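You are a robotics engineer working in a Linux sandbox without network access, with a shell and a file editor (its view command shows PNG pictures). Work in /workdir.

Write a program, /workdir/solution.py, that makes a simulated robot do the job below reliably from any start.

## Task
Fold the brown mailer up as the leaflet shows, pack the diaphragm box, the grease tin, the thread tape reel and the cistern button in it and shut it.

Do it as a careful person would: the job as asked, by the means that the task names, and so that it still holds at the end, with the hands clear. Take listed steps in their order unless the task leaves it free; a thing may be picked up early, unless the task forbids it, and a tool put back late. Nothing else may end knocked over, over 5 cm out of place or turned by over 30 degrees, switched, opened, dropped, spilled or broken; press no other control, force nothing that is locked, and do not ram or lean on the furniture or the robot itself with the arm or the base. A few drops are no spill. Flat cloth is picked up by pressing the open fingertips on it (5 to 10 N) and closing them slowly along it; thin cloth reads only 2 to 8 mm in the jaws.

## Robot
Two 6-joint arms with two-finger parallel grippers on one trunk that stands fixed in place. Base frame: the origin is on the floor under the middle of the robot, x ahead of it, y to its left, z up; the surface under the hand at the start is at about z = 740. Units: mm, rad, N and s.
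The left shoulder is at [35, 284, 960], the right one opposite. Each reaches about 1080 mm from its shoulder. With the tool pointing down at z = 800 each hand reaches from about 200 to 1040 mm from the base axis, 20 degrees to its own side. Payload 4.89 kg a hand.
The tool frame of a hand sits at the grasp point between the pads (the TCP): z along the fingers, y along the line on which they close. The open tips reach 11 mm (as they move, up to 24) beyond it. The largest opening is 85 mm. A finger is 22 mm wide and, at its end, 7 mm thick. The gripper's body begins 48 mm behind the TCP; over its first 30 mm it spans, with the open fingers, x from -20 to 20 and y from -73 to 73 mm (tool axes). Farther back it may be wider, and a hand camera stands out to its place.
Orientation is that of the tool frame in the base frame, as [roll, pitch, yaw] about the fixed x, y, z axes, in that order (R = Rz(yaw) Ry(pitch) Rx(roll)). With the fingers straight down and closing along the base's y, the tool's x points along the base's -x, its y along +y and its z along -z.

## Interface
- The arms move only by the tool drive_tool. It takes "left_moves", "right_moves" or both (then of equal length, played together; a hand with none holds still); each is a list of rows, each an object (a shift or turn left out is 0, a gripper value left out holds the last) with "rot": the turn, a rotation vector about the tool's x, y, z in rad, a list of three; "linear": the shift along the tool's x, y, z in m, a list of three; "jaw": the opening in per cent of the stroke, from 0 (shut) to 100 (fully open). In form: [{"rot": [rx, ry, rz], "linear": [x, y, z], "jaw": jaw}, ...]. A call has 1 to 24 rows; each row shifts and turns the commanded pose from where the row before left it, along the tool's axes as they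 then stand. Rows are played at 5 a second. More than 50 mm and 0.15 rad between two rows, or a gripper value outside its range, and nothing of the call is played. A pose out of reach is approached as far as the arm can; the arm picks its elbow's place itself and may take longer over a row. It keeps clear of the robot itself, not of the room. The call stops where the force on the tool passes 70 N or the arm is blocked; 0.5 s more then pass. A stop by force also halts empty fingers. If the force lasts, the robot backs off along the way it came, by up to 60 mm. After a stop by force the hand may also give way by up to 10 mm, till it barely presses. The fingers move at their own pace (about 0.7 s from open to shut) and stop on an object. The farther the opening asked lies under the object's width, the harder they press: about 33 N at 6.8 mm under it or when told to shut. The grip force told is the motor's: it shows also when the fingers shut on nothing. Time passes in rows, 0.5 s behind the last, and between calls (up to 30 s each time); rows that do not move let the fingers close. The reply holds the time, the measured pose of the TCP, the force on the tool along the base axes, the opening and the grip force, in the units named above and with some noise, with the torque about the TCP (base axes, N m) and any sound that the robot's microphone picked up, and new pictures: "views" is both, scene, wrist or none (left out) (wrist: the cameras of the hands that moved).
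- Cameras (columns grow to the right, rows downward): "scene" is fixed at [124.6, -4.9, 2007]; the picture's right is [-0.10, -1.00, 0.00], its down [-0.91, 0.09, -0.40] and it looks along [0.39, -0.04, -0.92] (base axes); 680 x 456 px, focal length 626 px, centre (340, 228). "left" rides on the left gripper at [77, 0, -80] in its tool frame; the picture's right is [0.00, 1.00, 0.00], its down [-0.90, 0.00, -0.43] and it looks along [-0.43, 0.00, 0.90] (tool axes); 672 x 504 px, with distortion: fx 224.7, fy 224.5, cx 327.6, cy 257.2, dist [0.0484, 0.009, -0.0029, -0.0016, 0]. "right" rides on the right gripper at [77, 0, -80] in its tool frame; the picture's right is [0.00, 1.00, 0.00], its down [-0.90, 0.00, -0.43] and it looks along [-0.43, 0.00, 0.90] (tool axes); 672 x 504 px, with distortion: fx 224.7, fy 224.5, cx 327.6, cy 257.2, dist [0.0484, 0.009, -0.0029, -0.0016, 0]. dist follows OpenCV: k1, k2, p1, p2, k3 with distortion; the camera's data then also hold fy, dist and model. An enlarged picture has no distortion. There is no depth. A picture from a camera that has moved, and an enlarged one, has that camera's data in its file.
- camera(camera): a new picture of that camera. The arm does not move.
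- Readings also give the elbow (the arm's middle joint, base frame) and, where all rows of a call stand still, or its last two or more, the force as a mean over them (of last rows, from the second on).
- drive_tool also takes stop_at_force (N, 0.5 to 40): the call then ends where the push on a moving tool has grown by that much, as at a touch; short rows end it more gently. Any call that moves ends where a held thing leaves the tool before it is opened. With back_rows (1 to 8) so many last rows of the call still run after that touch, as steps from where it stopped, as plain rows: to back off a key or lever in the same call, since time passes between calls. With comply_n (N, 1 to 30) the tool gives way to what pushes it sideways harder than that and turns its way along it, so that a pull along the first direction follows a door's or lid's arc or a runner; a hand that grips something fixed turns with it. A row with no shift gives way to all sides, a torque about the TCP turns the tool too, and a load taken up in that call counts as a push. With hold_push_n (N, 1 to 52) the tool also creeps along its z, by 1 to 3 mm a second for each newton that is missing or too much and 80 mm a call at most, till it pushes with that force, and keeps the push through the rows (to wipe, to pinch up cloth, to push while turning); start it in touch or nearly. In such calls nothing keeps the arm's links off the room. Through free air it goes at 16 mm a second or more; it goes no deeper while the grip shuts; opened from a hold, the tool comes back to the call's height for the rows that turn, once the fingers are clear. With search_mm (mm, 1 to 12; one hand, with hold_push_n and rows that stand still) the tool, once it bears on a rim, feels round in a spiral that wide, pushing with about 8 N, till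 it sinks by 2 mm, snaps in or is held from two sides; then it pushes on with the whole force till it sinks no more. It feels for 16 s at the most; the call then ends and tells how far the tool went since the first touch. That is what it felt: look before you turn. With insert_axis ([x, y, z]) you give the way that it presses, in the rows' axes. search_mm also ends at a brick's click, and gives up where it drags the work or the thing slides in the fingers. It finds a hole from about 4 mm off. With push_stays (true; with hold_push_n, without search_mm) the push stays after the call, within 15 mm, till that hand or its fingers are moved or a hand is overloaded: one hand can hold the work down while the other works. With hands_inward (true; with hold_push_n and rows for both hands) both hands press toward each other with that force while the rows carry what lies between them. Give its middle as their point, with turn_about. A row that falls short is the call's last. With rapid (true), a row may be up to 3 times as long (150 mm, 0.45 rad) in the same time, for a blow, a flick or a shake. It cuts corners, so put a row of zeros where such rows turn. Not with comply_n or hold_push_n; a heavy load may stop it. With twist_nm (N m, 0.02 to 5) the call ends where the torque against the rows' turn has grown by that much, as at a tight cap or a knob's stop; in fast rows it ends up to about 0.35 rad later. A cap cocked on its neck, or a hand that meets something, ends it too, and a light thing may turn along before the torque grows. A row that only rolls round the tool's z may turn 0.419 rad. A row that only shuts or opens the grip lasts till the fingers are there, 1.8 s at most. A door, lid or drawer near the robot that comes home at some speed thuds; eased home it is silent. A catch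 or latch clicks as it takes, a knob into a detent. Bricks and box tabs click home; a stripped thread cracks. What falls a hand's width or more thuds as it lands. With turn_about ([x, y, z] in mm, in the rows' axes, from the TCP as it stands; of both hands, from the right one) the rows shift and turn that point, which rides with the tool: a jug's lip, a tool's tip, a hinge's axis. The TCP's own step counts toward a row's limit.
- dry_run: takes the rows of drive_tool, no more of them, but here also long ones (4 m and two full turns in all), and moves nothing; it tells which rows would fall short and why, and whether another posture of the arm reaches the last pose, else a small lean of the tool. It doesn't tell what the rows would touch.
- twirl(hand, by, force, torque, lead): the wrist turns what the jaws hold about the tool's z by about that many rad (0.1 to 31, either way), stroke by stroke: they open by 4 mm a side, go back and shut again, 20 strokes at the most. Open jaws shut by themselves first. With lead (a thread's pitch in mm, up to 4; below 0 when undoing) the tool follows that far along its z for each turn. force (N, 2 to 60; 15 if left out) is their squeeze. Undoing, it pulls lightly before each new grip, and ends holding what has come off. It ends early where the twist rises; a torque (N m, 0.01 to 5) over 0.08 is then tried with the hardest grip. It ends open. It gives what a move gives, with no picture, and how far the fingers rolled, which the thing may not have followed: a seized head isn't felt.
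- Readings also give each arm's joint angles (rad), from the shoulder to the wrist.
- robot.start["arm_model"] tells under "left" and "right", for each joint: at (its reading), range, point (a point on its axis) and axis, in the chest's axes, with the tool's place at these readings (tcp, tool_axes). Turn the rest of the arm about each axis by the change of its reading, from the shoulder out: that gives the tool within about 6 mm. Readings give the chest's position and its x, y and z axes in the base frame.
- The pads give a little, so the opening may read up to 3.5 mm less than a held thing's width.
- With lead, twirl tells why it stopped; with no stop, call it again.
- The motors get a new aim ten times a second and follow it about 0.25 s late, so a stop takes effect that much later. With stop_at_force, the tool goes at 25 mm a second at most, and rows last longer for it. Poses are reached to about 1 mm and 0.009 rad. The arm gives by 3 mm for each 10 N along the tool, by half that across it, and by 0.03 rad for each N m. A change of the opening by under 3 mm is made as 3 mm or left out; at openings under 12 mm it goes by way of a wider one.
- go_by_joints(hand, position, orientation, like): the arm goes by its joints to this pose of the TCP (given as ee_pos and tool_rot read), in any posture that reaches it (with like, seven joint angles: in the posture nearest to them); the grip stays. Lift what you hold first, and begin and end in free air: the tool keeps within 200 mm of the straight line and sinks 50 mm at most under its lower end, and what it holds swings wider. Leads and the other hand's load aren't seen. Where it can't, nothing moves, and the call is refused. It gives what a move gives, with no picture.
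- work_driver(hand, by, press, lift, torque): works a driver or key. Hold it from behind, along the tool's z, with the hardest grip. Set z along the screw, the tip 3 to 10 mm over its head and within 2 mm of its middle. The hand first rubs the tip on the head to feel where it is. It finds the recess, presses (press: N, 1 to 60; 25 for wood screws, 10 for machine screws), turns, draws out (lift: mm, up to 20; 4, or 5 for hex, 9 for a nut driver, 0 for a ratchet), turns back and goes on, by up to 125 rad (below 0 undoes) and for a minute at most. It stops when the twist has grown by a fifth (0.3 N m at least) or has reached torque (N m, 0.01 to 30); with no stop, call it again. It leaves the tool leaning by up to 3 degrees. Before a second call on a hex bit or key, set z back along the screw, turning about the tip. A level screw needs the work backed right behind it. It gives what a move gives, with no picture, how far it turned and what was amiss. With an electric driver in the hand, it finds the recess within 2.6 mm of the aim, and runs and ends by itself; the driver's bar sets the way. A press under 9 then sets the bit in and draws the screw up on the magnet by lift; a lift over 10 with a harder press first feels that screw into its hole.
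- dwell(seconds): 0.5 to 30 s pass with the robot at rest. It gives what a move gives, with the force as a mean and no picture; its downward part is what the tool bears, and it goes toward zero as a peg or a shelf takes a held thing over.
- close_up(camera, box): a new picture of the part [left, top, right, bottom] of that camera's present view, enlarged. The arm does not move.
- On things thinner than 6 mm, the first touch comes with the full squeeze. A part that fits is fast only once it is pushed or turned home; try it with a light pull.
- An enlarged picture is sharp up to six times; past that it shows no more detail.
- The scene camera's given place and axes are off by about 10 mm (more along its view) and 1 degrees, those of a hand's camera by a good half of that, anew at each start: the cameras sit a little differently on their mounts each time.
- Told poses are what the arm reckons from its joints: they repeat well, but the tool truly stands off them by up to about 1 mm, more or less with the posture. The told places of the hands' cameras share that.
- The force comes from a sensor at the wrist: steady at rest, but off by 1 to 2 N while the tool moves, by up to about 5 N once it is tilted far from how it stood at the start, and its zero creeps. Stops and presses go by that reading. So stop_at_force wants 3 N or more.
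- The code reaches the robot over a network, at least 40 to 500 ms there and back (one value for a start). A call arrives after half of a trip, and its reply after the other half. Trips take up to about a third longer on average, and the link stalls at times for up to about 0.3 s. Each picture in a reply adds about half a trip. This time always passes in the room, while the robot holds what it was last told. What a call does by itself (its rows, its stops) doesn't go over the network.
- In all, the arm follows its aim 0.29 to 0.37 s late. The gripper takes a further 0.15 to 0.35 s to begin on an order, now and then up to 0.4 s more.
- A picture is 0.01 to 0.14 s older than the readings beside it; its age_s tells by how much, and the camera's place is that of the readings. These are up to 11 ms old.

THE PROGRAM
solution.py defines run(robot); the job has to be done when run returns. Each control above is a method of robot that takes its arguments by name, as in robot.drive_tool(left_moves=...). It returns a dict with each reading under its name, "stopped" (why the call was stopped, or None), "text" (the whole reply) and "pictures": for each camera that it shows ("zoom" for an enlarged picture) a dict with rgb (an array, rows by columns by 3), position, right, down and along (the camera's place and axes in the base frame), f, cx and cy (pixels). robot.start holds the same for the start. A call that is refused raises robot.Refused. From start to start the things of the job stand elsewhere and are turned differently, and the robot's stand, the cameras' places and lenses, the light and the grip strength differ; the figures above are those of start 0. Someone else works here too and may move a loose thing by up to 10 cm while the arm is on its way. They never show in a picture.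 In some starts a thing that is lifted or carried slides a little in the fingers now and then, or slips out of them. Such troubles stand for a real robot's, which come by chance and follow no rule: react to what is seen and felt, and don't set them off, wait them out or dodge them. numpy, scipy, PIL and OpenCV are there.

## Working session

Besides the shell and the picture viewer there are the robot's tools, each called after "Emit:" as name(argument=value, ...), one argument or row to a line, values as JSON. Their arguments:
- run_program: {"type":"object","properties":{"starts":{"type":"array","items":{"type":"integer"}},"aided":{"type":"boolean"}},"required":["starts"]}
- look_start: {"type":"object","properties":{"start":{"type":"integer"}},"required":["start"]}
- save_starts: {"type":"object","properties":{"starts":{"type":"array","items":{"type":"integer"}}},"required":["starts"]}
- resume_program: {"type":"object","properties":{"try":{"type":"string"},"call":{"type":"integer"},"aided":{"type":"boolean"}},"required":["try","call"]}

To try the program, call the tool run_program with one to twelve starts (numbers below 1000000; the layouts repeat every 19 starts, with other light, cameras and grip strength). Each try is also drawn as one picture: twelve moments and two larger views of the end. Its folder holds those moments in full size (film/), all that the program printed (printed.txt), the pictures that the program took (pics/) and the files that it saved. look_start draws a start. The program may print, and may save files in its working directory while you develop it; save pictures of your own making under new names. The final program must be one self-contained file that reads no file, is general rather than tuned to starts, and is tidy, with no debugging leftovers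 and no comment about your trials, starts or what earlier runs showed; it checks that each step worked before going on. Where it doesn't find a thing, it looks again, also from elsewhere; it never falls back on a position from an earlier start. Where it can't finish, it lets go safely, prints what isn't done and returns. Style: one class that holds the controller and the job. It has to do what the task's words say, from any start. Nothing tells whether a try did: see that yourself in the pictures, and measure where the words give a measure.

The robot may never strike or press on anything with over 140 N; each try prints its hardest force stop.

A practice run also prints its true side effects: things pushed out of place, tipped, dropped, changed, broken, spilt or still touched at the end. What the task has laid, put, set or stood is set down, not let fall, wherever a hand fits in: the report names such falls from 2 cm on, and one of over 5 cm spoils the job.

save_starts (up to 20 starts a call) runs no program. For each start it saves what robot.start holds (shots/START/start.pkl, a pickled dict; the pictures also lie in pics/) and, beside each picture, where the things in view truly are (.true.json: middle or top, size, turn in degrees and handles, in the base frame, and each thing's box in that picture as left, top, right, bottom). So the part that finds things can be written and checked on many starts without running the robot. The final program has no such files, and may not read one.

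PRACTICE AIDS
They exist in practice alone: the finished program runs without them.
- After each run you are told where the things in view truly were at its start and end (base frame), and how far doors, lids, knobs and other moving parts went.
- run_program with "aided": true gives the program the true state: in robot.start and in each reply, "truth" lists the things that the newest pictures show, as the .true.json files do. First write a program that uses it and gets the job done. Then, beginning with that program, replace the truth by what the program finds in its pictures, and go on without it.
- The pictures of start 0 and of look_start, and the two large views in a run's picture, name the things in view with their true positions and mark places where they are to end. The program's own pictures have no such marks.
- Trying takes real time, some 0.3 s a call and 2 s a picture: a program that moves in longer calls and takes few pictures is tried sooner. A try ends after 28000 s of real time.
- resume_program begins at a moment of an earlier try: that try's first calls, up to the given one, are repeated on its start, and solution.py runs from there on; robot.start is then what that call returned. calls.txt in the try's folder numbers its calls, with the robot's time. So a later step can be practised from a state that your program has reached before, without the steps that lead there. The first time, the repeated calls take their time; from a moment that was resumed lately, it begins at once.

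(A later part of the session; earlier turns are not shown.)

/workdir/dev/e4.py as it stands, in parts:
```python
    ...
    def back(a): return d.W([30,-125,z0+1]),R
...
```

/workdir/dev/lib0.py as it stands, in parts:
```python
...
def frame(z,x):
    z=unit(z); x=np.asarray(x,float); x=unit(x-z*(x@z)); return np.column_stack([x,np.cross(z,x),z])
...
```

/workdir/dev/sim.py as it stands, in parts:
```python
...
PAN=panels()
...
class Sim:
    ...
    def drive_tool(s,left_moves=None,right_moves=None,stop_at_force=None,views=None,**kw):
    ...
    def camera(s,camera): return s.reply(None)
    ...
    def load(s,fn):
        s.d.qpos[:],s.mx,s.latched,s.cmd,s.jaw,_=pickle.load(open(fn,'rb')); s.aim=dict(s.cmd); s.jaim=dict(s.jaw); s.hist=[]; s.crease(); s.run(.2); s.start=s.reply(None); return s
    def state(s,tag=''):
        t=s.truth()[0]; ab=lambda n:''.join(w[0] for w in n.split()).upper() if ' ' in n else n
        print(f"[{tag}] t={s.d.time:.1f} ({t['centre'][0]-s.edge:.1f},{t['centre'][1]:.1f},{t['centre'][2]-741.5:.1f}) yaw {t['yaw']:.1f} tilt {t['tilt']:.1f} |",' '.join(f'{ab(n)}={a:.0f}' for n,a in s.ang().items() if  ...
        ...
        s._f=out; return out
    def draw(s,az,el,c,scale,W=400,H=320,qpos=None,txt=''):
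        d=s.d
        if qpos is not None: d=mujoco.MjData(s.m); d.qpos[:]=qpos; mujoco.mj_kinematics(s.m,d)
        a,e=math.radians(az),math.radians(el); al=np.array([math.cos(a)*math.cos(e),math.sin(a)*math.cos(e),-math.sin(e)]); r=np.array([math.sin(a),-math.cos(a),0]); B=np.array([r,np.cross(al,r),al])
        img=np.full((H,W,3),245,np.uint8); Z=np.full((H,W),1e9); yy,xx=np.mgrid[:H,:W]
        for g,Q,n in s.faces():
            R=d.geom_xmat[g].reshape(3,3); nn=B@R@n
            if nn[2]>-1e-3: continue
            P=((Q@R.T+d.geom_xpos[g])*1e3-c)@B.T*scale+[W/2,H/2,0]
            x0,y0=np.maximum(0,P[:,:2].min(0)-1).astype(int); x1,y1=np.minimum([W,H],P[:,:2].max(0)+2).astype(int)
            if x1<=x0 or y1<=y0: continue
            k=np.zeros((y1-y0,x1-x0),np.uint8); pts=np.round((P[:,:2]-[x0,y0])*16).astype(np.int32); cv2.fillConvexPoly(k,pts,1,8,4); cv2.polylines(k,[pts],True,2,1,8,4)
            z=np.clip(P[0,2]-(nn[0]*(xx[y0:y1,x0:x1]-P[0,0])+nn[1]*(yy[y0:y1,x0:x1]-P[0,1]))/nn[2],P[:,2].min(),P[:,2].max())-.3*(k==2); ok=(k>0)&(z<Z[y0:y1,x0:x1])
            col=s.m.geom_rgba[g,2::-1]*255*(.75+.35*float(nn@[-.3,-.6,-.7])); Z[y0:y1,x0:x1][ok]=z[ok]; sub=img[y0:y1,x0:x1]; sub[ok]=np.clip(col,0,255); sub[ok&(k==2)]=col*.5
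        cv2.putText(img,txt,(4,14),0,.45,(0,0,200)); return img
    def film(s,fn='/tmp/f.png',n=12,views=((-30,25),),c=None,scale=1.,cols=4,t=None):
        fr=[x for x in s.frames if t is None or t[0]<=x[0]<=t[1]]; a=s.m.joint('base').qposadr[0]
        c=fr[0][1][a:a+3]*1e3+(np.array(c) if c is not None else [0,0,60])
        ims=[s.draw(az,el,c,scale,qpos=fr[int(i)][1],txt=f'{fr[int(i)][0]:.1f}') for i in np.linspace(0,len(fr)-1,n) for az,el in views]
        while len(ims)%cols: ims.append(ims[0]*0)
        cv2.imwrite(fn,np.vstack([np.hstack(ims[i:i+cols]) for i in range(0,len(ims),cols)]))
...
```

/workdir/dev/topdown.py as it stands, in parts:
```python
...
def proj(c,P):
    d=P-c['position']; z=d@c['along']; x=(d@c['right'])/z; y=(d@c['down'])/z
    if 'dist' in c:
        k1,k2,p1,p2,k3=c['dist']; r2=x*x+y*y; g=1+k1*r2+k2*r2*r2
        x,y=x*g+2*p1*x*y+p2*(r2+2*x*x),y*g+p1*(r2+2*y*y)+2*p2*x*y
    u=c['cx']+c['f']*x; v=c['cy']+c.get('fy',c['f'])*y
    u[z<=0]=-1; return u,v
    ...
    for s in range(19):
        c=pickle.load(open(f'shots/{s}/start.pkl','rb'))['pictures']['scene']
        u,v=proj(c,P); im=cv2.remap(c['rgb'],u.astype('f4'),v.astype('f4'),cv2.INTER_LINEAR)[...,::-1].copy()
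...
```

View /tmp/f.png

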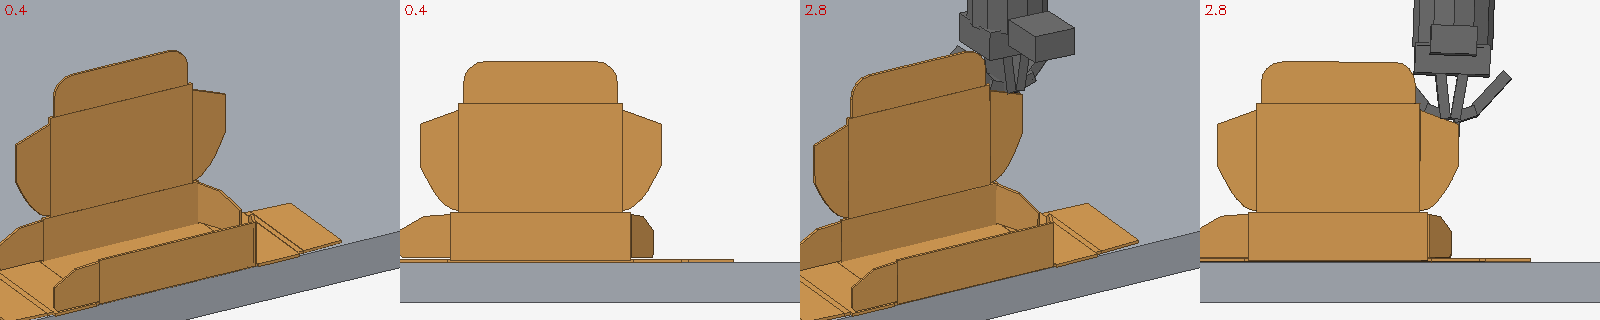

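```bash
cd /workdir
cat > dev/mot.py <<'EOF'
import math
import numpy as np
from scipy.spatial.transform import Rotation as Rot

HANDS = ('left', 'right')
X, Y, Z = np.eye(3)


def vec(*v):
    return np.array(v, float)


def unit(v):
    v = np.asarray(v, float)
    return v / np.linalg.norm(v)


def turn(axis, deg):
    return Rot.from_rotvec(unit(axis) * math.radians(deg)).as_matrix()


def sin(deg):
    return math.sin(math.radians(deg))


def cos(deg):
    return math.cos(math.radians(deg))


def attitude(spin=0., side=0., back=0.):
    """Tool axes in the mailer's frame: fingers down and camera in front, then spun about the
    vertical, leant toward +x by side and toward +y by back."""
    return turn(X, -back) @ turn(Y, side) @ turn(Z, spin) @ np.array([[0, -1, 0], [-1, 0, 0], [0, 0, -1.]])


def tip_length(width):
    """How far the fingertips reach beyond the TCP at this opening."""
    return math.sqrt(57.5 ** 2 - (width / 2 - 5.7) ** 2) - 33


class Trouble(Exception):
    pass


class Motion:
    def __init__(self, robot):
        self.robot = robot
        self.now = robot.start
        self.aim = {h: self.measured(h) for h in HANDS}
        self.jaw = {h: min(85., self.now[h + '_grip_width']) for h in HANDS}
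        self.origin, self.axes = vec(0, 0, 740), turn(Z, -90)

    def measured(self, hand):
        return vec(*self.now[hand + '_ee_pos']), Rot.from_euler('xyz', self.now[hand + '_tool_rot']).as_matrix()

    def force(self, hand):
        return self.axes.T @ vec(*self.now[hand + '_force'])

    def tip(self, hand, measured=False):
        """Middle between the fingertips, and the tool's axes, in the mailer's frame."""
        p, R = self.measured(hand) if measured else self.aim[hand]
        return self.axes.T @ (p + R[:, 2] * tip_length(self.jaw[hand]) - self.origin), self.axes.T @ R

    def move(self, left=None, right=None, speed=200., rate=40., **options):
        """Plays paths of (tip, axes[, opening]) in the mailer's frame; two paths run in step."""
        paths = {h: p for h, p in zip(HANDS, (left, right)) if p}
        at = {h: self.tip(h) + (self.jaw[h],) for h in paths}
        steps = {h: [] for h in paths}
        for i in range(max(map(len, paths.values()))):
            goal, count = {}, 1
            for h, path in paths.items():
                point = path[min(i, len(path) - 1)]
                p, R = np.asarray(point[0], float), at[h][1] if point[1] is None else point[1]
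                spin = Rot.from_matrix(at[h][1].T @ R).as_rotvec()
                goal[h] = p, R, point[2] if len(point) > 2 else at[h][2], spin
                way = np.linalg.norm(p - at[h][0])
                count = max(count, math.ceil(way * 5 / speed - 1e-6), math.ceil((way + 25 * np.linalg.norm(spin) + 14) / 49),
                            math.ceil(math.degrees(np.linalg.norm(spin)) * 5 / rate - 1e-6))
            for h, (p, R, width, spin) in goal.items():
                p0, R0, width0 = at[h]
                for k in np.arange(1, count + 1) / count:
                    Rk = self.axes @ R0 @ Rot.from_rotvec(spin * k).as_matrix()
                    reach = tip_length(width0) * (1 - k) + tip_length(width) * k
                    steps[h].append((self.origin + self.axes @ (p0 + (p - p0) * k) - Rk[:, 2] * reach, Rk, width))
                at[h] = p, R, width
        for first in range(0, len(steps[h]), 24):
            if not self.play({h: s[first:first + 24] for h, s in steps.items()}, options):
                return False
        return True

    def play(self, steps, options):
        moves = {}
        for h, poses in steps.items():
            (p0, R0), rows = self.aim[h], []
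            for p, R, width in poses:
                rows.append({'linear': (R0.T @ (p - p0) / 1000).tolist(), 'rot': Rot.from_matrix(R0.T @ R).as_rotvec().tolist()})
                if width != self.jaw[h]:
                    rows[-1]['jaw'], self.jaw[h] = width / .85, width
                p0, R0 = p, R
            moves[h + '_moves'], self.aim[h] = rows, (p0, R0)
        self.now = self.robot.drive_tool(**moves, **options)
        extra = [l for l in self.now['text'].split('\n') if l and not l.startswith(('clock', 'left', 'right', 'chest'))]
        if extra and not (self.now['stopped'] and 'stop_at_force' in options):
            print('   TEXT', ' '.join(extra)[:300])
        if self.now['stopped']:
            for h in steps:
                self.aim[h] = self.measured(h)
            if 'stop_at_force' not in options:
                raise Trouble(self.now['stopped'])
        return not self.now['stopped']

    def go(self, hand, *path, **options):
        return self.move(**{hand: path}, **options)

    def shift(self, hand, *offset, **options):
        return self.go(hand, (self.tip(hand)[0] + offset, None), **options)

    def grip(self, hand, width):
        self.play({hand: [self.aim[hand] + (width,)]}, {})

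    @staticmethod
    def against(point, normal, R, width=0.):
        """Tip place at which the outermost corner of the fingertips touches a face at point."""
        return np.asarray(point, float) + normal * (11 * abs(normal @ R[:, 0]) + (7.5 + width / 2) * abs(normal @ R[:, 1]))
EOF
cat > dev/fold.py <<'EOF'
from mot import *


class Fold(Motion):
    def note(self, tag):
        pass

    def locate(self):
        t = {t['name']: t for t in self.robot.camera(camera='scene')['truth']}['brown mailer']
        self.origin, self.axes = vec(t['centre'][0], t['centre'][1], 740), turn(Z, t['yaw'])

    @staticmethod
    def behind_back_wall(x, reach, angle, R, gap=0.):
        out = vec(0, sin(angle), -cos(angle))
        point = vec(x, 56.5 + reach * cos(angle), 1.5 + reach * sin(angle)) + (1.5 + gap) * out
        return Motion.against(point, out, R), R

    def fold_back_wall(self):
        up, rod = attitude(), attitude(side=45)
        self.move(left=[((0, -92, 120), up, 60), ((0, -92, 15), up)], right=[((170, 172, 120), rod, 0), ((150, 172, 40), rod)])
        self.go('left', ((0, -92, -8), up), speed=40)
        self.note('seesaw')
        self.go('right', ((140, 165, 10), rod), ((100, 165, 10), rod), speed=100)
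        self.go('left', ((0, -92, 10), up), ((0, -80, 35), up), speed=50)
        self.note('on finger')
        pin = attitude(back=-18)
        self.go('left', ((15, -12, 35), pin, 75))
        self.go('left', (self.against((15, -12, -4), Z, pin), pin), speed=50)
        self.note('pinned')
        self.go('right', *[self.behind_back_wall(100, 108, a, rod) for a in range(10, 111, 10)], speed=100)
        self.note('110')
        self.go('right', *[self.behind_back_wall(100, 108, a, rod) for a in range(100, 39, -10)], speed=100)
        self.note('back')
        flank = attitude(spin=-90, side=-18)
        self.go('left', ((15, -20, 40), pin), ((-172, -10, 50), flank), ((-172, 0, 15), flank), rate=42)
        self.go('left', (self.against((-172, 0, -7), Z, flank), flank), speed=50)
        self.note('pin 2')
        self.go('right', *[self.behind_back_wall(100, 108, a, rod) for a in range(50, 141, 10)], speed=100)
        self.note('140')
        steep = attitude(side=20)
        self.go('right', self.behind_back_wall(70, 100, 150, rod), self.behind_back_wall(50, 80, 160, rod), self.behind_back_wall(30, 38, 168, steep), speed=80)
        self.note('168')
        self.go('right', self.behind_back_wall(30, 38, 172, steep, -5), speed=30)
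        self.note('pressed')
        self.go('right', *[self.behind_back_wall(30, 38, a, attitude(side=20), 0) for a in range(160, 139, -10)], speed=80)
        self.note('release')
EOF
cat > dev/t1.py <<'EOF'
import sys; sys.path.insert(0,'/workdir/dev')
from sim import *; from fold import *
s=Sim(); s.rec=10
j=Fold(s); j.note=s.state; j.locate()
try: j.fold_back_wall()
except Trouble as e: print('TROUBLE',e); s.state()
s.film(n=16,views=((-25,20),),scale=.75,c=[30,0,80])
EOF
python3 dev/t1.py
```

```text
[seesaw] t=4.3 (52.0,0.0,19.9) yaw -90.0 tilt 20.9 | FW=-2 | F [-0.   0.   1.6] [0. 0. 0.] | L.pad>front_wall:1
[on finger] t=7.3 (53.1,2.4,15.9) yaw -88.7 tilt 16.0 |  | F [-0.  0.  0.] [ 0.  -0.  -0.2] | L.pad>front_wall:1 R.coup>right_lid_wing:1 R.fol>right_lid_wing:0
[pinned] t=9.9 (52.0,16.2,-0.0) yaw -85.6 tilt 0.0 |  | F [ 0.3 -0.  19.4] [ 0. -0. -0.] | R.fol>right_lid_wing:0 R.pad>right_lid_wing:0 L.pad>base:5
[110] t=12.7 (52.0,16.2,-0.0) yaw -85.6 tilt 0.0 |  | F [ 0.1 -0.  19.4] [ 0. -0. -0.] | L.pad>base:5
[back] t=14.7 (51.9,16.2,-0.0) yaw -85.7 tilt 0.0 |  | F [ 0.  -0.  19.4] [ 0. -0. -0.] | L.pad>base:5
[pin 2] t=19.3 (51.9,16.3,0.1) yaw -85.6 tilt 0.1 |  | F [ 1.1 -0.2 22.7] [ 0. -0. -0.] | L.pad>base:5 L.pad>left_inner_wall:22 L.pad>table:1
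[140] t=21.9 (51.9,16.3,0.1) yaw -85.6 tilt 0.1 |  | F [ 0.5 -0.1 22.9] [ 0. -0. -0.] | L.pad>table:1 L.pad>left_inner_wall:22
[168] t=24.3 (51.9,16.2,0.1) yaw -85.6 tilt 0.1 |  | F [ 0.4 -0.  22.9] [ 0. -0. -0.] | L.pad>table:1 L.pad>left_inner_wall:22
[pressed] t=25.3 (51.9,16.2,0.1) yaw -85.6 tilt 0.1 |  | F [ 0.4 -0.  22.9] [ 0. -0. -0.] | L.pad>table:1 L.pad>left_inner_wall:22
[release] t=26.5 (51.9,16.2,0.1) yaw -85.6 tilt 0.1 |  | F [ 0.4 -0.  22.9] [ 0. -0. -0.] | L.pad>table:1 L.pad>left_inner_wall:22
```

View /tmp/f.png

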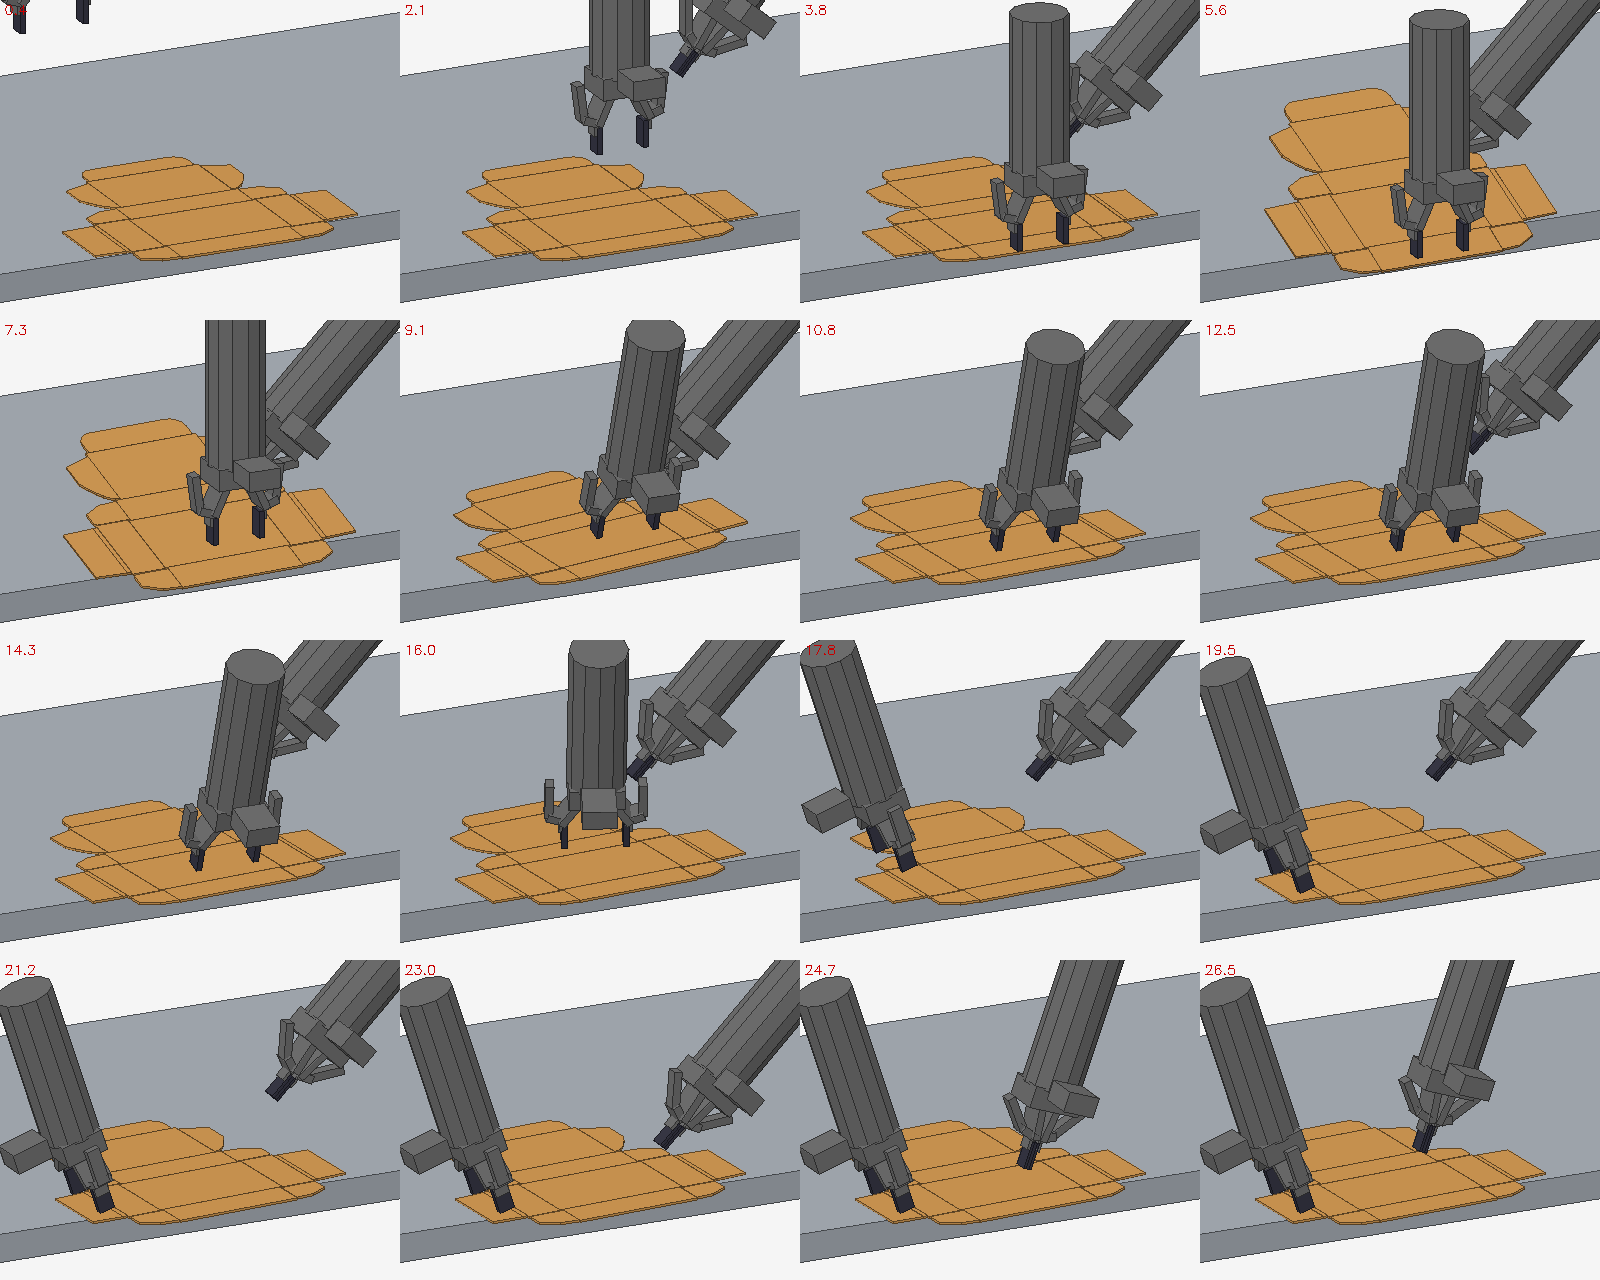

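```bash
cd /workdir; python3 - <<'EOF'
import re
s=open('dev/fold.py').read()
i=s.index('    def fold_back_wall')
s=s[:i]+'''    def fold_back_wall(self):
        up, rod = attitude(), attitude(spin=-90, side=55)
        self.move(left=[((0, -100, 120), up, 60), ((0, -100, 15), up)], right=[((170, 168, 120), rod, 0), ((150, 168, 30), rod)])
        self.go('left', ((0, -100, -4.5), up), speed=40)
        self.note('seesaw')
        self.go('right', ((145, 168, 13), rod), ((106, 168, 13), rod), speed=100)
        self.go('left', ((0, -100, 3), up), speed=15)
        self.note('on finger')
        pin = attitude(back=-18)
        self.go('left', ((0, -100, 25), up), ((15, -12, 35), pin, 75))
        self.go('left', (self.against((15, -12, -4), Z, pin), pin), speed=50)
        self.note('pinned')
        self.go('right', *[self.behind_back_wall(104, 112, a, rod) for a in range(10, 111, 10)], speed=100)
        self.note('110')
        self.go('right', *[self.behind_back_wall(104, 112, a, rod) for a in range(100, 39, -10)], speed=100)
        self.note('back')
        flank = attitude(spin=-90, side=-18)
        self.go('left', ((15, -20, 40), pin), ((-172, -10, 50), flank), ((-172, 0, 15), flank), rate=42)
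        self.go('left', (self.against((-172, 0, -7), Z, flank), flank), speed=50)
        self.note('pin 2')
        self.go('right', *[self.behind_back_wall(104, 112, a, rod) for a in range(50, 141, 10)], speed=100)
        self.note('140')
        steep = attitude(spin=-90, side=20)
        self.go('right', self.behind_back_wall(70, 100, 150, rod), self.behind_back_wall(50, 80, 160, rod), self.behind_back_wall(30, 38, 168, steep), speed=80)
        self.note('168')
        self.go('right', self.behind_back_wall(30, 38, 172, steep, -5), speed=30)
        self.note('pressed')
        self.go('right', *[self.behind_back_wall(30, 38, a, steep, 0) for a in range(160, 139, -10)], speed=80)
        self.note('release')
'''
open('dev/fold.py','w').write(s)
s=open('dev/sim.py').read().replace("W=400,H=320","W=300,H=240"); open('dev/sim.py','w').write(s)
EOF
sed -i 's/n=16/n=12/; s/scale=.75/scale=.58/' dev/t1.py; python3 dev/t1.py
```

```text
[seesaw] t=5.3 (55.5,0.0,8.8) yaw -90.0 tilt 9.0 | FW=-3 | F [0.1 0.  1.4] [0. 0. 0.] | L.pad>front_wall:0
[on finger] t=7.7 (55.4,0.1,9.0) yaw -90.0 tilt 8.7 |  | F [-0.  0.  0.] [ 0.  -0.  -0.2] | L.pad>front_wall:0 R.pad>right_lid_wing:0
[pinned] t=10.5 (55.9,0.4,-0.1) yaw -89.7 tilt 0.0 | BW=13 lid=5 RLW=6 | F [ 1.3  0.2 19.3] [ 0.2 -0.7 -1.2] | R.pad>right_lid_wing:2 L.pad>base:5
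[110] t=14.1 (55.4,0.6,-0.1) yaw -89.7 tilt 0.0 | BW=99 lid=13 RLW=6 | F [-0.4  0.2 19.3] [ 1.8 -0.2 -0. ] | L.pad>base:5 R.pad>right_lid_wing:2 R.fol2>right_lid_wing:1
[back] t=16.9 (55.3,0.6,-0.1) yaw -89.8 tilt 0.0 | BW=48 lid=4 | F [-0.2  0.1 19.3] [ 0. -0. -0.] | L.pad>base:5 R.pad>right_lid_wing:2 R.fol2>right_lid_wing:1
[pin 2] t=21.5 (55.3,0.6,0.0) yaw -89.8 tilt 0.0 | BW=48 lid=4 | F [ 0.  -0.3 25.9] [ 0. -0. -0.] | L.pad>base:5 L.pad>left_inner_wall:7
[140] t=24.9 (47.7,0.5,0.2) yaw -92.2 tilt 0.2 | BW=125 lid=13 RLW=6 | F [-0.1 -0.1 26.1] [1.1 0.3 1.3] | L.pad>left_inner_wall:7 R.fol2>right_lid_wing:0 R.pad>right_lid_wing:2
[168] t=27.5 (51.5,0.9,-0.1) yaw -91.1 tilt 0.0 | BW=154 lid=20 RBE=-18 LBE=-18 | F [ 0.3  0.8 26.1] [ 1.4 -2.9 22.2] | R.pad>right_lid_wing:3 L.pad>left_inner_wall:7 R.pad>lid:15 R.pad>back_wall:26
[pressed] t=28.5 (51.2,1.0,-0.1) yaw -91.2 tilt 0.0 | BW=163 lid=20 RBE=-28 LBE=-28 | F [-0.   0.5 26.1] [ 4.8 -0.8 26. ] | R.pad>back_wall:26 L.pad>left_inner_wall:7
[release] t=29.7 (50.5,1.1,-0.0) yaw -91.4 tilt 0.0 | BW=129 lid=20 | F [-0.1  0.4 26.1] [ 1.5 -0.5  2.3] | R.pad>back_wall:26 L.pad>left_inner_wall:7
```

View /tmp/f.png

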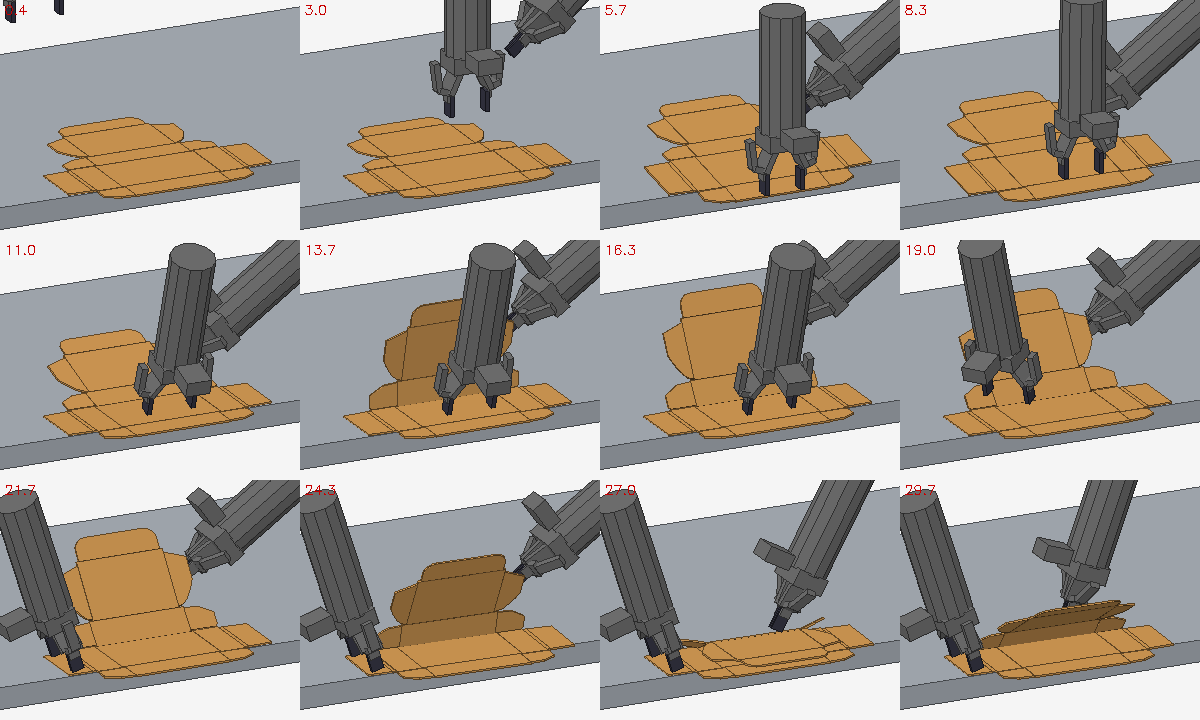

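```bash
cd /workdir; cat dev/e2.py; cut -c1-170 runs/008_start14/printed.txt | head -30; echo; cut -c1-170 runs/009_start14/printed.txt | head -24; echo; cut -c1-200 runs/010_start14/printed.txt | head -14; cat dev/e6.py | head -20; cut -c1-170 runs/014_start11/printed.txt | head -16
```

```text
import time
def run(robot):
    t0=time.time()
    d=Dev(robot); d.setM()
    zl=[math.sin(.6),0.,-math.cos(.6)]
    d.go('left',d.tipPose([-55,0,60],zl,[-1,0,0],70),jaw=70,quiet=True)
    d.go('left',d.tipPose([-55,0,15],zl,[-1,0,0],70),quiet=True)
    d.shift('left',[0,0,-20],stop_at_force=5,step=3,quiet=True)
    d.shift('left',[0,0,-8],quiet=True)
    zr=[0,math.sin(.0),-math.cos(.0)]; xr=[0,-1,0]
    P=lambda y,z:d.tipPose([25,y,z],zr,xr)
    d.go('right',P(-120,60),jaw=0,quiet=True)
    d.go('right',P(-120,8),quiet=True)
    d.shift('right',[0,0,-14],stop_at_force=3,step=1.5,quiet=True)
    d.shift('right',[0,0,0.4],quiet=True)
    p0=d.L(d.cmd['right'][0]);R=d.cmd['right'][1]; p0[1]=-115.3
    def arc(a,e):
        a=math.radians(a); return d.W(p0+[0,e+48*(1-math.cos(a))-1.5*math.sin(a),48*math.sin(a)]),R
    print(time.time()-t0)
    d.play({'right':[arc(0,-1),arc(0,1.5)]+[arc(a,1.5+a*0.1) for a in (2,5,10,15,20,25,30)]})
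    print(time.time()-t0)
    d.zoom(tag='30')
    print(time.time()-t0)
    d.play({'right':[arc(a,4.5) for a in (40,50,60)]})
    d.zoom(tag='60')
    d.shift('right',[0,-35,0]); d.zoom(tag='released')
    print(time.time()-t0)
  # 3 STOP stopped in row 4 (left hand): the force on the tool changed by as much as w
  #4 t=6.5 l tip [0.5 0.6 3. ] err [ 0.1 -0.   2.3] 0.1 F [-1.  -1.4  4.6] w 80.9  
  #5 t=8.6 l tip [-0.7  0.7  2.8] err [-0.7  0.6  2.1] 0.2 F [-1.   2.9  6.7] w 80.9  
  #7 [dragged] ([500.0, 5.0, 741.0], -86.0, 0) BW=0 FW=0 LBE=0 LFE=0 LOW=0 LWT=-0 RBE=0 RFE=0 ROW=0 RWT=-0
  # 10 STOP stopped in row 5 (left hand): the force on the tool changed by as much as w
  #11 t=16.3 l tip [-9.7 25.5  8.3] err [ 0.3 -0.1  4.3] 0.2 F [-1.6 -3.  14.5] w 0.0  
  #15 t=23.1 r tip [  20.6 -164.5  -20.7] err [ -4.1 -65.1  11.3] 0.1 F [-1.5 -0.9 -0.3] w 0.0  
  #16 t=25.3 r tip [  20.6 -163.3    9.5] err [ -4.4 -65.3  11.3] 0.1 F [-1.8 -0.7 -0.9] w 0.0  
  #17 [at 10] ([500.0, 5.0, 741.0], -86.0, 0) BW=0 FW=0 LBE=0 LLW=0 LOW=0 LWT=-0 lid=-0 RBE=0 RFE=0 ROW=0
  #18 t=28.1 r tip [  20.6 -159.9  -10.1] err [ -4.4 -65.5  11.9] 0.1 F [-1.8 -0.8 -0.6] w 0.0  
  #19 [back -25] ([500.0, 5.0, 741.0], -86.0, 0) BW=0 FW=0 LBE=0 LLW=0 LOW=0 LWT=-0 lid=-0 RBE=0 RFE=0 ROW=0
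  #20 t=30.6 r tip [  20.6 -160.5   20.3] err [ -4.4 -66.1  10.9] 0.1 F [-1.3 -1.2 -1.3] w 0.0  
  #21 [at 30] ([500.0, 5.0, 741.0], -86.0, 0) BW=0 FW=0 LBE=0 LLW=0 LOW=0 LWT=-0 lid=-0 RBE=0 RFE=0 ROW=0
  #22 t=33.3 r tip [  20.2 -159.7  -10.2] err [ -4.9 -65.3  11.8] 0.1 F [-1.6 -0.9 -0.6] w 0.0  
  #23 [back -25] ([500.0, 5.0, 741.0], -86.0, 0) BW=0 FW=0 LBE=0 LLW=0 LOW=0 LWT=-0 lid=-0 RBE=0 RFE=0 ROW=0
  #24 t=35.9 r tip [  20.1 -148.2   34.4] err [ -4.9 -65.6  12. ] 0.1 F [-1.7 -1.  -1. ] w 0.0  
  #25 [at 60] ([500.0, 5.0, 741.0], -86.0, 0) BW=0 FW=0 LBE=0 LLW=0 LOW=0 LWT=-0 lid=-0 RBE=0 RFE=0 ROW=0
  #26 t=38.6 r tip [  20.7 -162.7   -2. ] err [ -4.3 -65.3  11.6] 0.1 F [-1.5 -0.7 -0.7] w 0.0  
  #27 [back -10] ([500.0, 5.0, 741.0], -86.0, 0) BW=0 FW=0 LBE=0 LLW=0 LOW=0 LWT=-0 lid=-0 RBE=0 RFE=0 ROW=0
  #28 t=41.2 r tip [  20.6 -131.3   39.8] err [ -4.4 -65.5  12.1] 0.1 F [-1.9 -1.5 -0.8] w 0.0  
  #29 [at 90] ([501.0, 5.0, 741.0], -86.0, 0) BW=0 FW=0 LBE=0 LLW=0 LOW=0 LWT=-0 lid=-0 RBE=0 RFE=0 ROW=0
  #30 t=43.9 r tip [  20.8 -163.2   10. ] err [ -4.2 -65.3  11.8] 0.1 F [-2.1 -1.  -0.7] w 0.0  
  #31 [back 10] ([501.0, 5.0, 741.0], -86.0, 0) BW=0 FW=0 LBE=0 LLW=0 LOW=0 LWT=-0 lid=-0 RBE=0 RFE=0 ROW=0
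  #32 t=46.5 r tip [  20.8 -116.    37.1] err [ -4.2 -64.8  11.9] 0.1 F [-2.  -0.9 -0.8] w 0.0  
  #33 [at 115] ([501.0, 5.0, 741.0], -86.0, 0) BW=0 FW=0 LBE=0 LLW=0 LOW=0 LWT=-0 lid=-0 RBE=0 RFE=0 ROW=0
  #34 t=49.2 r tip [  20.5 -159.9   20.8] err [ -4.5 -65.5  11.4] 0.1 F [-1.4 -0.8 -0.8] w 0.0  
  #35 [back 30] ([501.0, 5.0, 741.0], -86.0, 0) BW=0 FW=0 LBE=0 LLW=0 LOW=0 LWT=-0 lid=-0 RBE=0 RFE=0 ROW=0
  #36 t=51.8 r tip [  20.1 -104.5   28.4] err [ -4.9 -65.3  11.7] 0.1 F [-2.1 -1.1 -0.6] w 0.0  
  #37 [at 140] ([501.0, 5.0, 741.0], -86.0, 0) BW=0 FW=0 LBE=0 LFE=0 LOW=0 LWT=-0 lid=-0 RBE=0 RFE=0 ROW=0
  #38 t=54.5 r tip [  21.1 -156.7   26.4] err [ -4.  -65.5  12. ] 0.1 F [-1.5 -0.4 -0.9] w 0.0  

  #1 [] ([500.0, 5.0, 741.0], -86.0, 0) 
  #3 t=19.1 l tip [-9.6 13.9  8. ] err [0.2 4.3 3. ] 0.7 F [-2.2  7.4 18.6] w 0.0  
  #4 [] ([492.0, 4.0, 741.0], -86.0, 0) 
  dry every row is in reach
dict_keys(['stopped', 'text', 'every row is in reach', 'truth', 'pictures'])
  #6 t=22.1 r tip [232.5 -87.3 228.2] err [ 0.4 -0.1 -0.2] 0.1 F [ 0.   0.1 -0.1] w 0.0  
  dry every row is in reach
  dry every row is in reach
  #9 t=25.1 r tip [  22.1 -134.2   18.8] err [-0.2  0.2  0.8] 0.2 F [-1.6 -0.6 -0.5] w 0.0  
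  # 10 TEXT right hand out of reach, approached as far as the arm can: row 2 (row 2: the arm would meet the robot's body; short by 18.0 mm and 0.0 rad)
  # 11 TEXT right hand out of reach, approached as far as the arm can: row 1 (row 1: the arm would meet the robot's body; short by 29.0 mm and 0.0 rad)
  #11 t=27.6 r tip [  23.3 -122.6  -15.2] err [0. 0. 0.] 0.0 F [-1.5 -0.4 -0.6] w 0.0  

  #1 [] ([491.0, 4.0, 741.0], -86.0, 0) 
  # 3 TEXT right hand out of reach, approached as far as the arm can: row 1 (row 1: the arm would meet the robot's body; short by 17.0 mm and 0.0 rad)
  # 4 TEXT right hand out of reach, approached as far as the arm can: row 1 (row 1: the arm would meet the robot's body; short by 24.0 mm and 0.0 rad)
  #4 t=30.3 r tip [  38.2 -121.2   11.4] err [0. 0. 0.] 0.0 F [-0.8  1.  -1.5] w 0.0  
def run(robot):
    d=Dev(robot); d.setM(); dn=[0,0,-1]
    zl=unit([.35,-.45,-.82])
    d.play({'left':[(*d.tipPose([-30,45,70],zl,[-1,0,0]),0),d.tipPose([0,15,16],zl,[-1,0,0])],'right':[(*d.tipPose([90,-125,100],dn,[0,-1,0],45),45),d.tipPose([0,-121,8],dn,[0,-1,0],45)]},quiet=True)
    d.shift('left',[0,0,-20],stop_at_force=5,step=3,quiet=True)
    d.shift('left',[0,0,-14])
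    R=d.cmd['right'][1]
    d.shift('right',[0,0,-14],stop_at_force=3,step=1.5,quiet=True)
    z0=d.L(d.cmd['right'][0])[2]+0.3
    def arc(a,e,r=48):
        a=math.radians(a); return d.W([0,-56.5-11+e-r*math.cos(a)-1.5*math.sin(a),z0+r*math.sin(a)]),R
    d.play({'right':[arc(0,-2),arc(0,2),arc(0,6)]})
    d.play({'right':[arc(a,6+a*.05) for a in(5,10,15)]}); d.look('left','front 15')
    d.play({'right':[arc(a,7) for a in(25,35,45)]}); d.look('left','front 45')
    d.play({'right':[arc(45,-30),(arc(45,-30)[0]+[0,0,50],R)]},quiet=True); d.look('left','rel'); d.setM()
    # side flap, force held
    d.play({'right':[(*d.tipPose([212,0,70],dn,[1,0,0]),0),d.tipPose([212,0,8],dn,[1,0,0])]},quiet=True)
    R=d.cmd['right'][1]
    d.shift('right',[0,0,-14],stop_at_force=3,step=1.5,quiet=True)
    z0=d.L(d.cmd['right'][0])[2]+0.4
  #3 t=6.5 l tip [-0.6 15.6  6. ] err [ 0.2  0.5 12.4] 0.6 F [-0.5 -6.6 32.3] w 0.0  
  #5 t=10.2 r tip [   0.9 -111.1    0.4] err [ 0.9 -1.5  0.1] 0.2 F [-0.  -5.9  1.9] w 45.5  
  #6 t=11.5 r tip [   1.3 -109.7   10.8] err [ 1.3 -2.  -1.8] 0.4 F [ 0.3 -5.  -2.6] w 45.2  
  #7 [front 15] ([617.0, 58.0, 743.0], -90.0, 2) BW=2 FW=7
  #8 t=13.1 r tip [  0.9 -95.5  33.3] err [ 0.9  0.  -0.8] 0.1 F [-0.3 -0.9 -0.5] w 45.2  
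  #9 [front 45] ([621.0, 58.0, 741.0], -90.0, 0) FW=3 LOW=1 ROW=1
  #11 [rel] ([620.0, 58.0, 741.0], -90.0, 0) FW=3 LOW=1 ROW=1
  #15 t=23.3 r tip [2.036e+02 2.000e-01 2.000e-01] err [0. 0. 0.] 0.0 F [ 3.2 -0.1 -1.2] w 0.0  
e 0.9000000000000057
  #16 t=25.1 r tip [ 1.975e+02 -1.000e-01  3.420e+01] err [0. 0. 0.] 0.0 F [-0.8 -1.1 -0.9] w 0.0  
  #17 [side 20] ([621.0, 60.0, 741.0], -90.0, 0) FW=3 LOW=1 RIW=1 RWT=1
e 0.6372712847378921
  #18 t=26.9 r tip [176.    0.5  65. ] err [0. 0. 0.] 0.0 F [ 0.5 -0.2 -1.3] w 0.0  
  #19 [side 40] ([621.0, 60.0, 741.0], -90.0, 0) FW=3 LOW=1 RIW=1 RWT=1
  #21 [rel] ([621.0, 60.0, 741.0], -90.0, 0) FW=3 LOW=1 RIW=1 RWT=1
```

```bash
cd /workdir; python3 - <<'EOF'
import json,numpy as np,pickle
for s in range(19):
    th={}
    for c in ['scene','left','right']:
        for t in json.load(open(f'shots/{s}/pics/000_{c}.true.json'))['things']: th[t['name']]=t
    m=th['brown mailer']
    print(s,m['centre'][:2],m['yaw'],[ (th[n]['centre'][:2] if n in th else None) for n in('diaphragm box','grease tin','thread tape reel','cistern button')])
print([n for n in th if 'mailer' not in n])
st=pickle.load(open('shots/0/start.pkl','rb'))
for h in('left','right'): print(h,np.round(st['arm_model'][h]['range'],2).tolist(),st['arm_model'][h]['at'])
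EOF
python3 dev/topdown.py; python3 -c "
import cv2; a=cv2.imread('/tmp/td.png'); print(a.shape); cv2.imwrite('/tmp/a.png',cv2.resize(a,None,fx=.8,fy=.8,interpolation=cv2.INTER_AREA))"
```

```text
0 [535.0, 37.0] -104.0 [[437.0, 273.0], [745.0, 180.0], [576.0, -262.0], [686.0, -256.0]]
1 [685.0, -229.0] -106.0 [[701.0, 196.0], [916.0, -53.0], [690.0, -480.0], [772.0, -492.0]]
2 [567.0, 23.0] -58.0 [[640.0, 393.0], [547.0, 288.0], [582.0, -389.0], [696.0, -296.0]]
3 [759.0, 26.0] -12.0 [[674.0, 349.0], [535.0, 202.0], [602.0, -330.0], [882.0, -295.0]]
4 [694.0, -13.0] 153.0 [[589.0, 301.0], [754.0, 149.0], [758.0, -356.0], [651.0, -330.0]]
5 [736.0, 55.0] 65.0 [[511.0, 268.0], [673.0, 355.0], [784.0, -314.0], [764.0, -197.0]]
6 [659.0, 110.0] -76.0 [[833.0, 322.0], [541.0, 469.0], [588.0, -285.0], [568.0, -124.0]]
7 [725.0, 99.0] -115.0 [[891.0, 319.0], [655.0, 376.0], [688.0, -238.0], [563.0, -119.0]]
8 [778.0, -122.0] 77.0 [[996.0, 332.0], [792.0, 180.0], [644.0, -346.0], [813.0, -383.0]]
9 [571.0, 46.0] -69.0 [[614.0, 321.0], [705.0, 270.0], [571.0, -238.0], [740.0, -180.0]]
10 [763.0, 157.0] 75.0 [[764.0, 400.0], [657.0, 478.0], [571.0, -207.0], [787.0, -137.0]]
11 [612.0, 57.0] -90.0 [[563.0, 340.0], [613.0, 461.0], [578.0, -212.0], [480.0, -148.0]]
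12 [625.0, 6.0] -133.0 [[695.0, 236.0], [573.0, 292.0], [582.0, -243.0], [707.0, -316.0]]
13 [744.0, 148.0] 90.0 [[572.0, 350.0], [652.0, 369.0], [592.0, -140.0], [607.0, -253.0]]
14 [536.0, 13.0] -83.0 [[611.0, 294.0], [477.0, 226.0], [580.0, -389.0], [706.0, -204.0]]
15 [652.0, 53.0] 45.0 [[588.0, 404.0], [767.0, 320.0], [736.0, -323.0], [745.0, -129.0]]
16 [668.0, 69.0] 153.0 [[744.0, 221.0], [604.0, 350.0], [786.0, -165.0], [688.0, -311.0]]
17 [605.0, -138.0] -128.0 [[795.0, 137.0], [545.0, 195.0], [525.0, -441.0], [636.0, -421.0]]
18 [656.0, 37.0] -76.0 [[865.0, 408.0], [636.0, 511.0], [636.0, -249.0], [795.0, -183.0]]
['diaphragm box', 'grease tin', 'thread tape reel', 'cistern button']
left [[-2.97, 2.97], [-1.66, 1.95], [0.0, 0.0], [0.03, 2.86], [-1.15, 4.76], [-2.97, 2.97], [-3.05, 3.05]] [0.18396, 0.03997, 0.0, 1.77221, 1.812, 1.5708, 0.18396]
right [[-2.97, 2.97], [-1.66, 1.95], [0.0, 0.0], [0.03, 2.86], [-1.15, 4.76], [-2.97, 2.97], [-3.05, 3.05]] [0.16685, 0.20595, 0.0, 1.66138, 1.86768, 1.57027, 0.16685]
(1144, 2000, 3)
```

View /tmp/a.png

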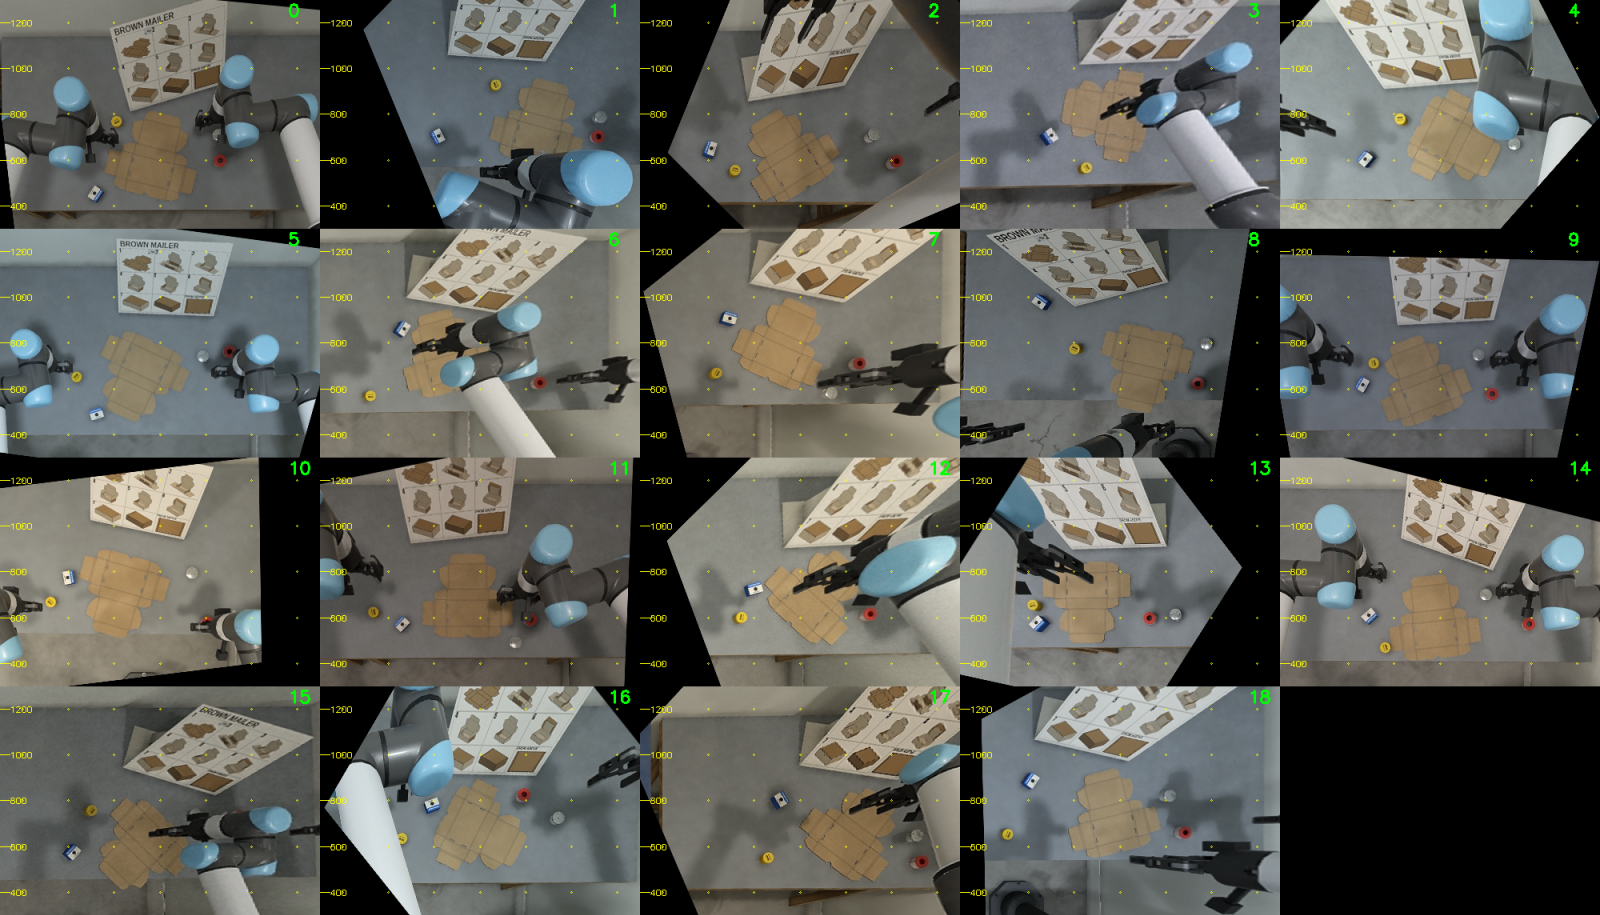

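```bash
cd /workdir; cat > dev/edge0.py <<'EOF'
import sys,json,pickle,numpy as np,cv2
sys.path.insert(0,'dev')
from topdown import proj
from sim import PAN
from scipy.optimize import least_squares
from scipy.spatial.transform import Rotation as Rot
out=[]
for s in (0,11,14,18):
    c=pickle.load(open(f'shots/{s}/start.pkl','rb'))['pictures']['scene']
    T={t['name']:t for t in json.load(open(f'shots/{s}/pics/000_scene.true.json'))['things']}
    m=T['brown mailer']; a=np.radians(m['yaw']); R=np.array([[np.cos(a),-np.sin(a)],[np.sin(a),np.cos(a)]])
    x1=m['centre'][0]+60; y1=m['centre'][1]+220
    X,Y=np.meshgrid(x1-np.arange(280),y1-np.arange(440),indexing='ij'); u,v=proj(c,np.stack([X,Y,np.full_like(X,741)],-1))
    im=cv2.remap(c['rgb'],u.astype('f4'),v.astype('f4'),cv2.INTER_CUBIC)[...,::-1].copy()
    M=np.zeros((280,440),np.uint8)
    for n,p in PAN.items():
        P=np.array(p[3])@R.T+m['centre'][:2]; cv2.fillPoly(M,[np.round(np.c_[y1-P[:,1],x1-P[:,0]]*16).astype(np.int32)],255,8,4)
    f=im.astype('f4'); g=(f[...,2]-f[...,0])/(f.sum(2)+1)
    r=cv2.matchTemplate(g,M[30:-30,30:-30].astype('f4'),cv2.TM_CCOEFF_NORMED); dy,dx=np.array(np.unravel_index(r.argmax(),r.shape))-30
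    im=cv2.warpAffine(im,np.float32([[1,0,-dx],[0,1,-dy]]),(440,280))
    cv2.drawContours(im,cv2.findContours(M,0,1)[0],-1,(0,255,0),1)
    for x in range(int(x1-280)//10*10+10,int(x1-100),10): cv2.line(im,(0,int(x1-x)),(8,int(x1-x)),(0,255,255)); cv2.putText(im,str(x),(10,int(x1-x)+3),0,.3,(0,255,255))
    pr=im[:,45:400].astype('f4').mean((1,2)); d=np.abs(np.diff(pr)); k=np.argsort(-d[130:245])[:4]+130
    print(s,dy,dx,x1-k-.5); out.append(im)
cv2.imwrite('/tmp/a.png',np.vstack([np.hstack(out[:2]),np.hstack(out[2:])]))
EOF
python3 dev/edge0.py
```

```text
0 -14 -5 [368.5 369.5 367.5 364.5]
11 -7 1 [508.5 505.5 509.5 504.5]
14 8 -10 [418.5 419.5 415.5 417.5]
18 -23 7 [519.5 535.5 534.5 520.5]
```

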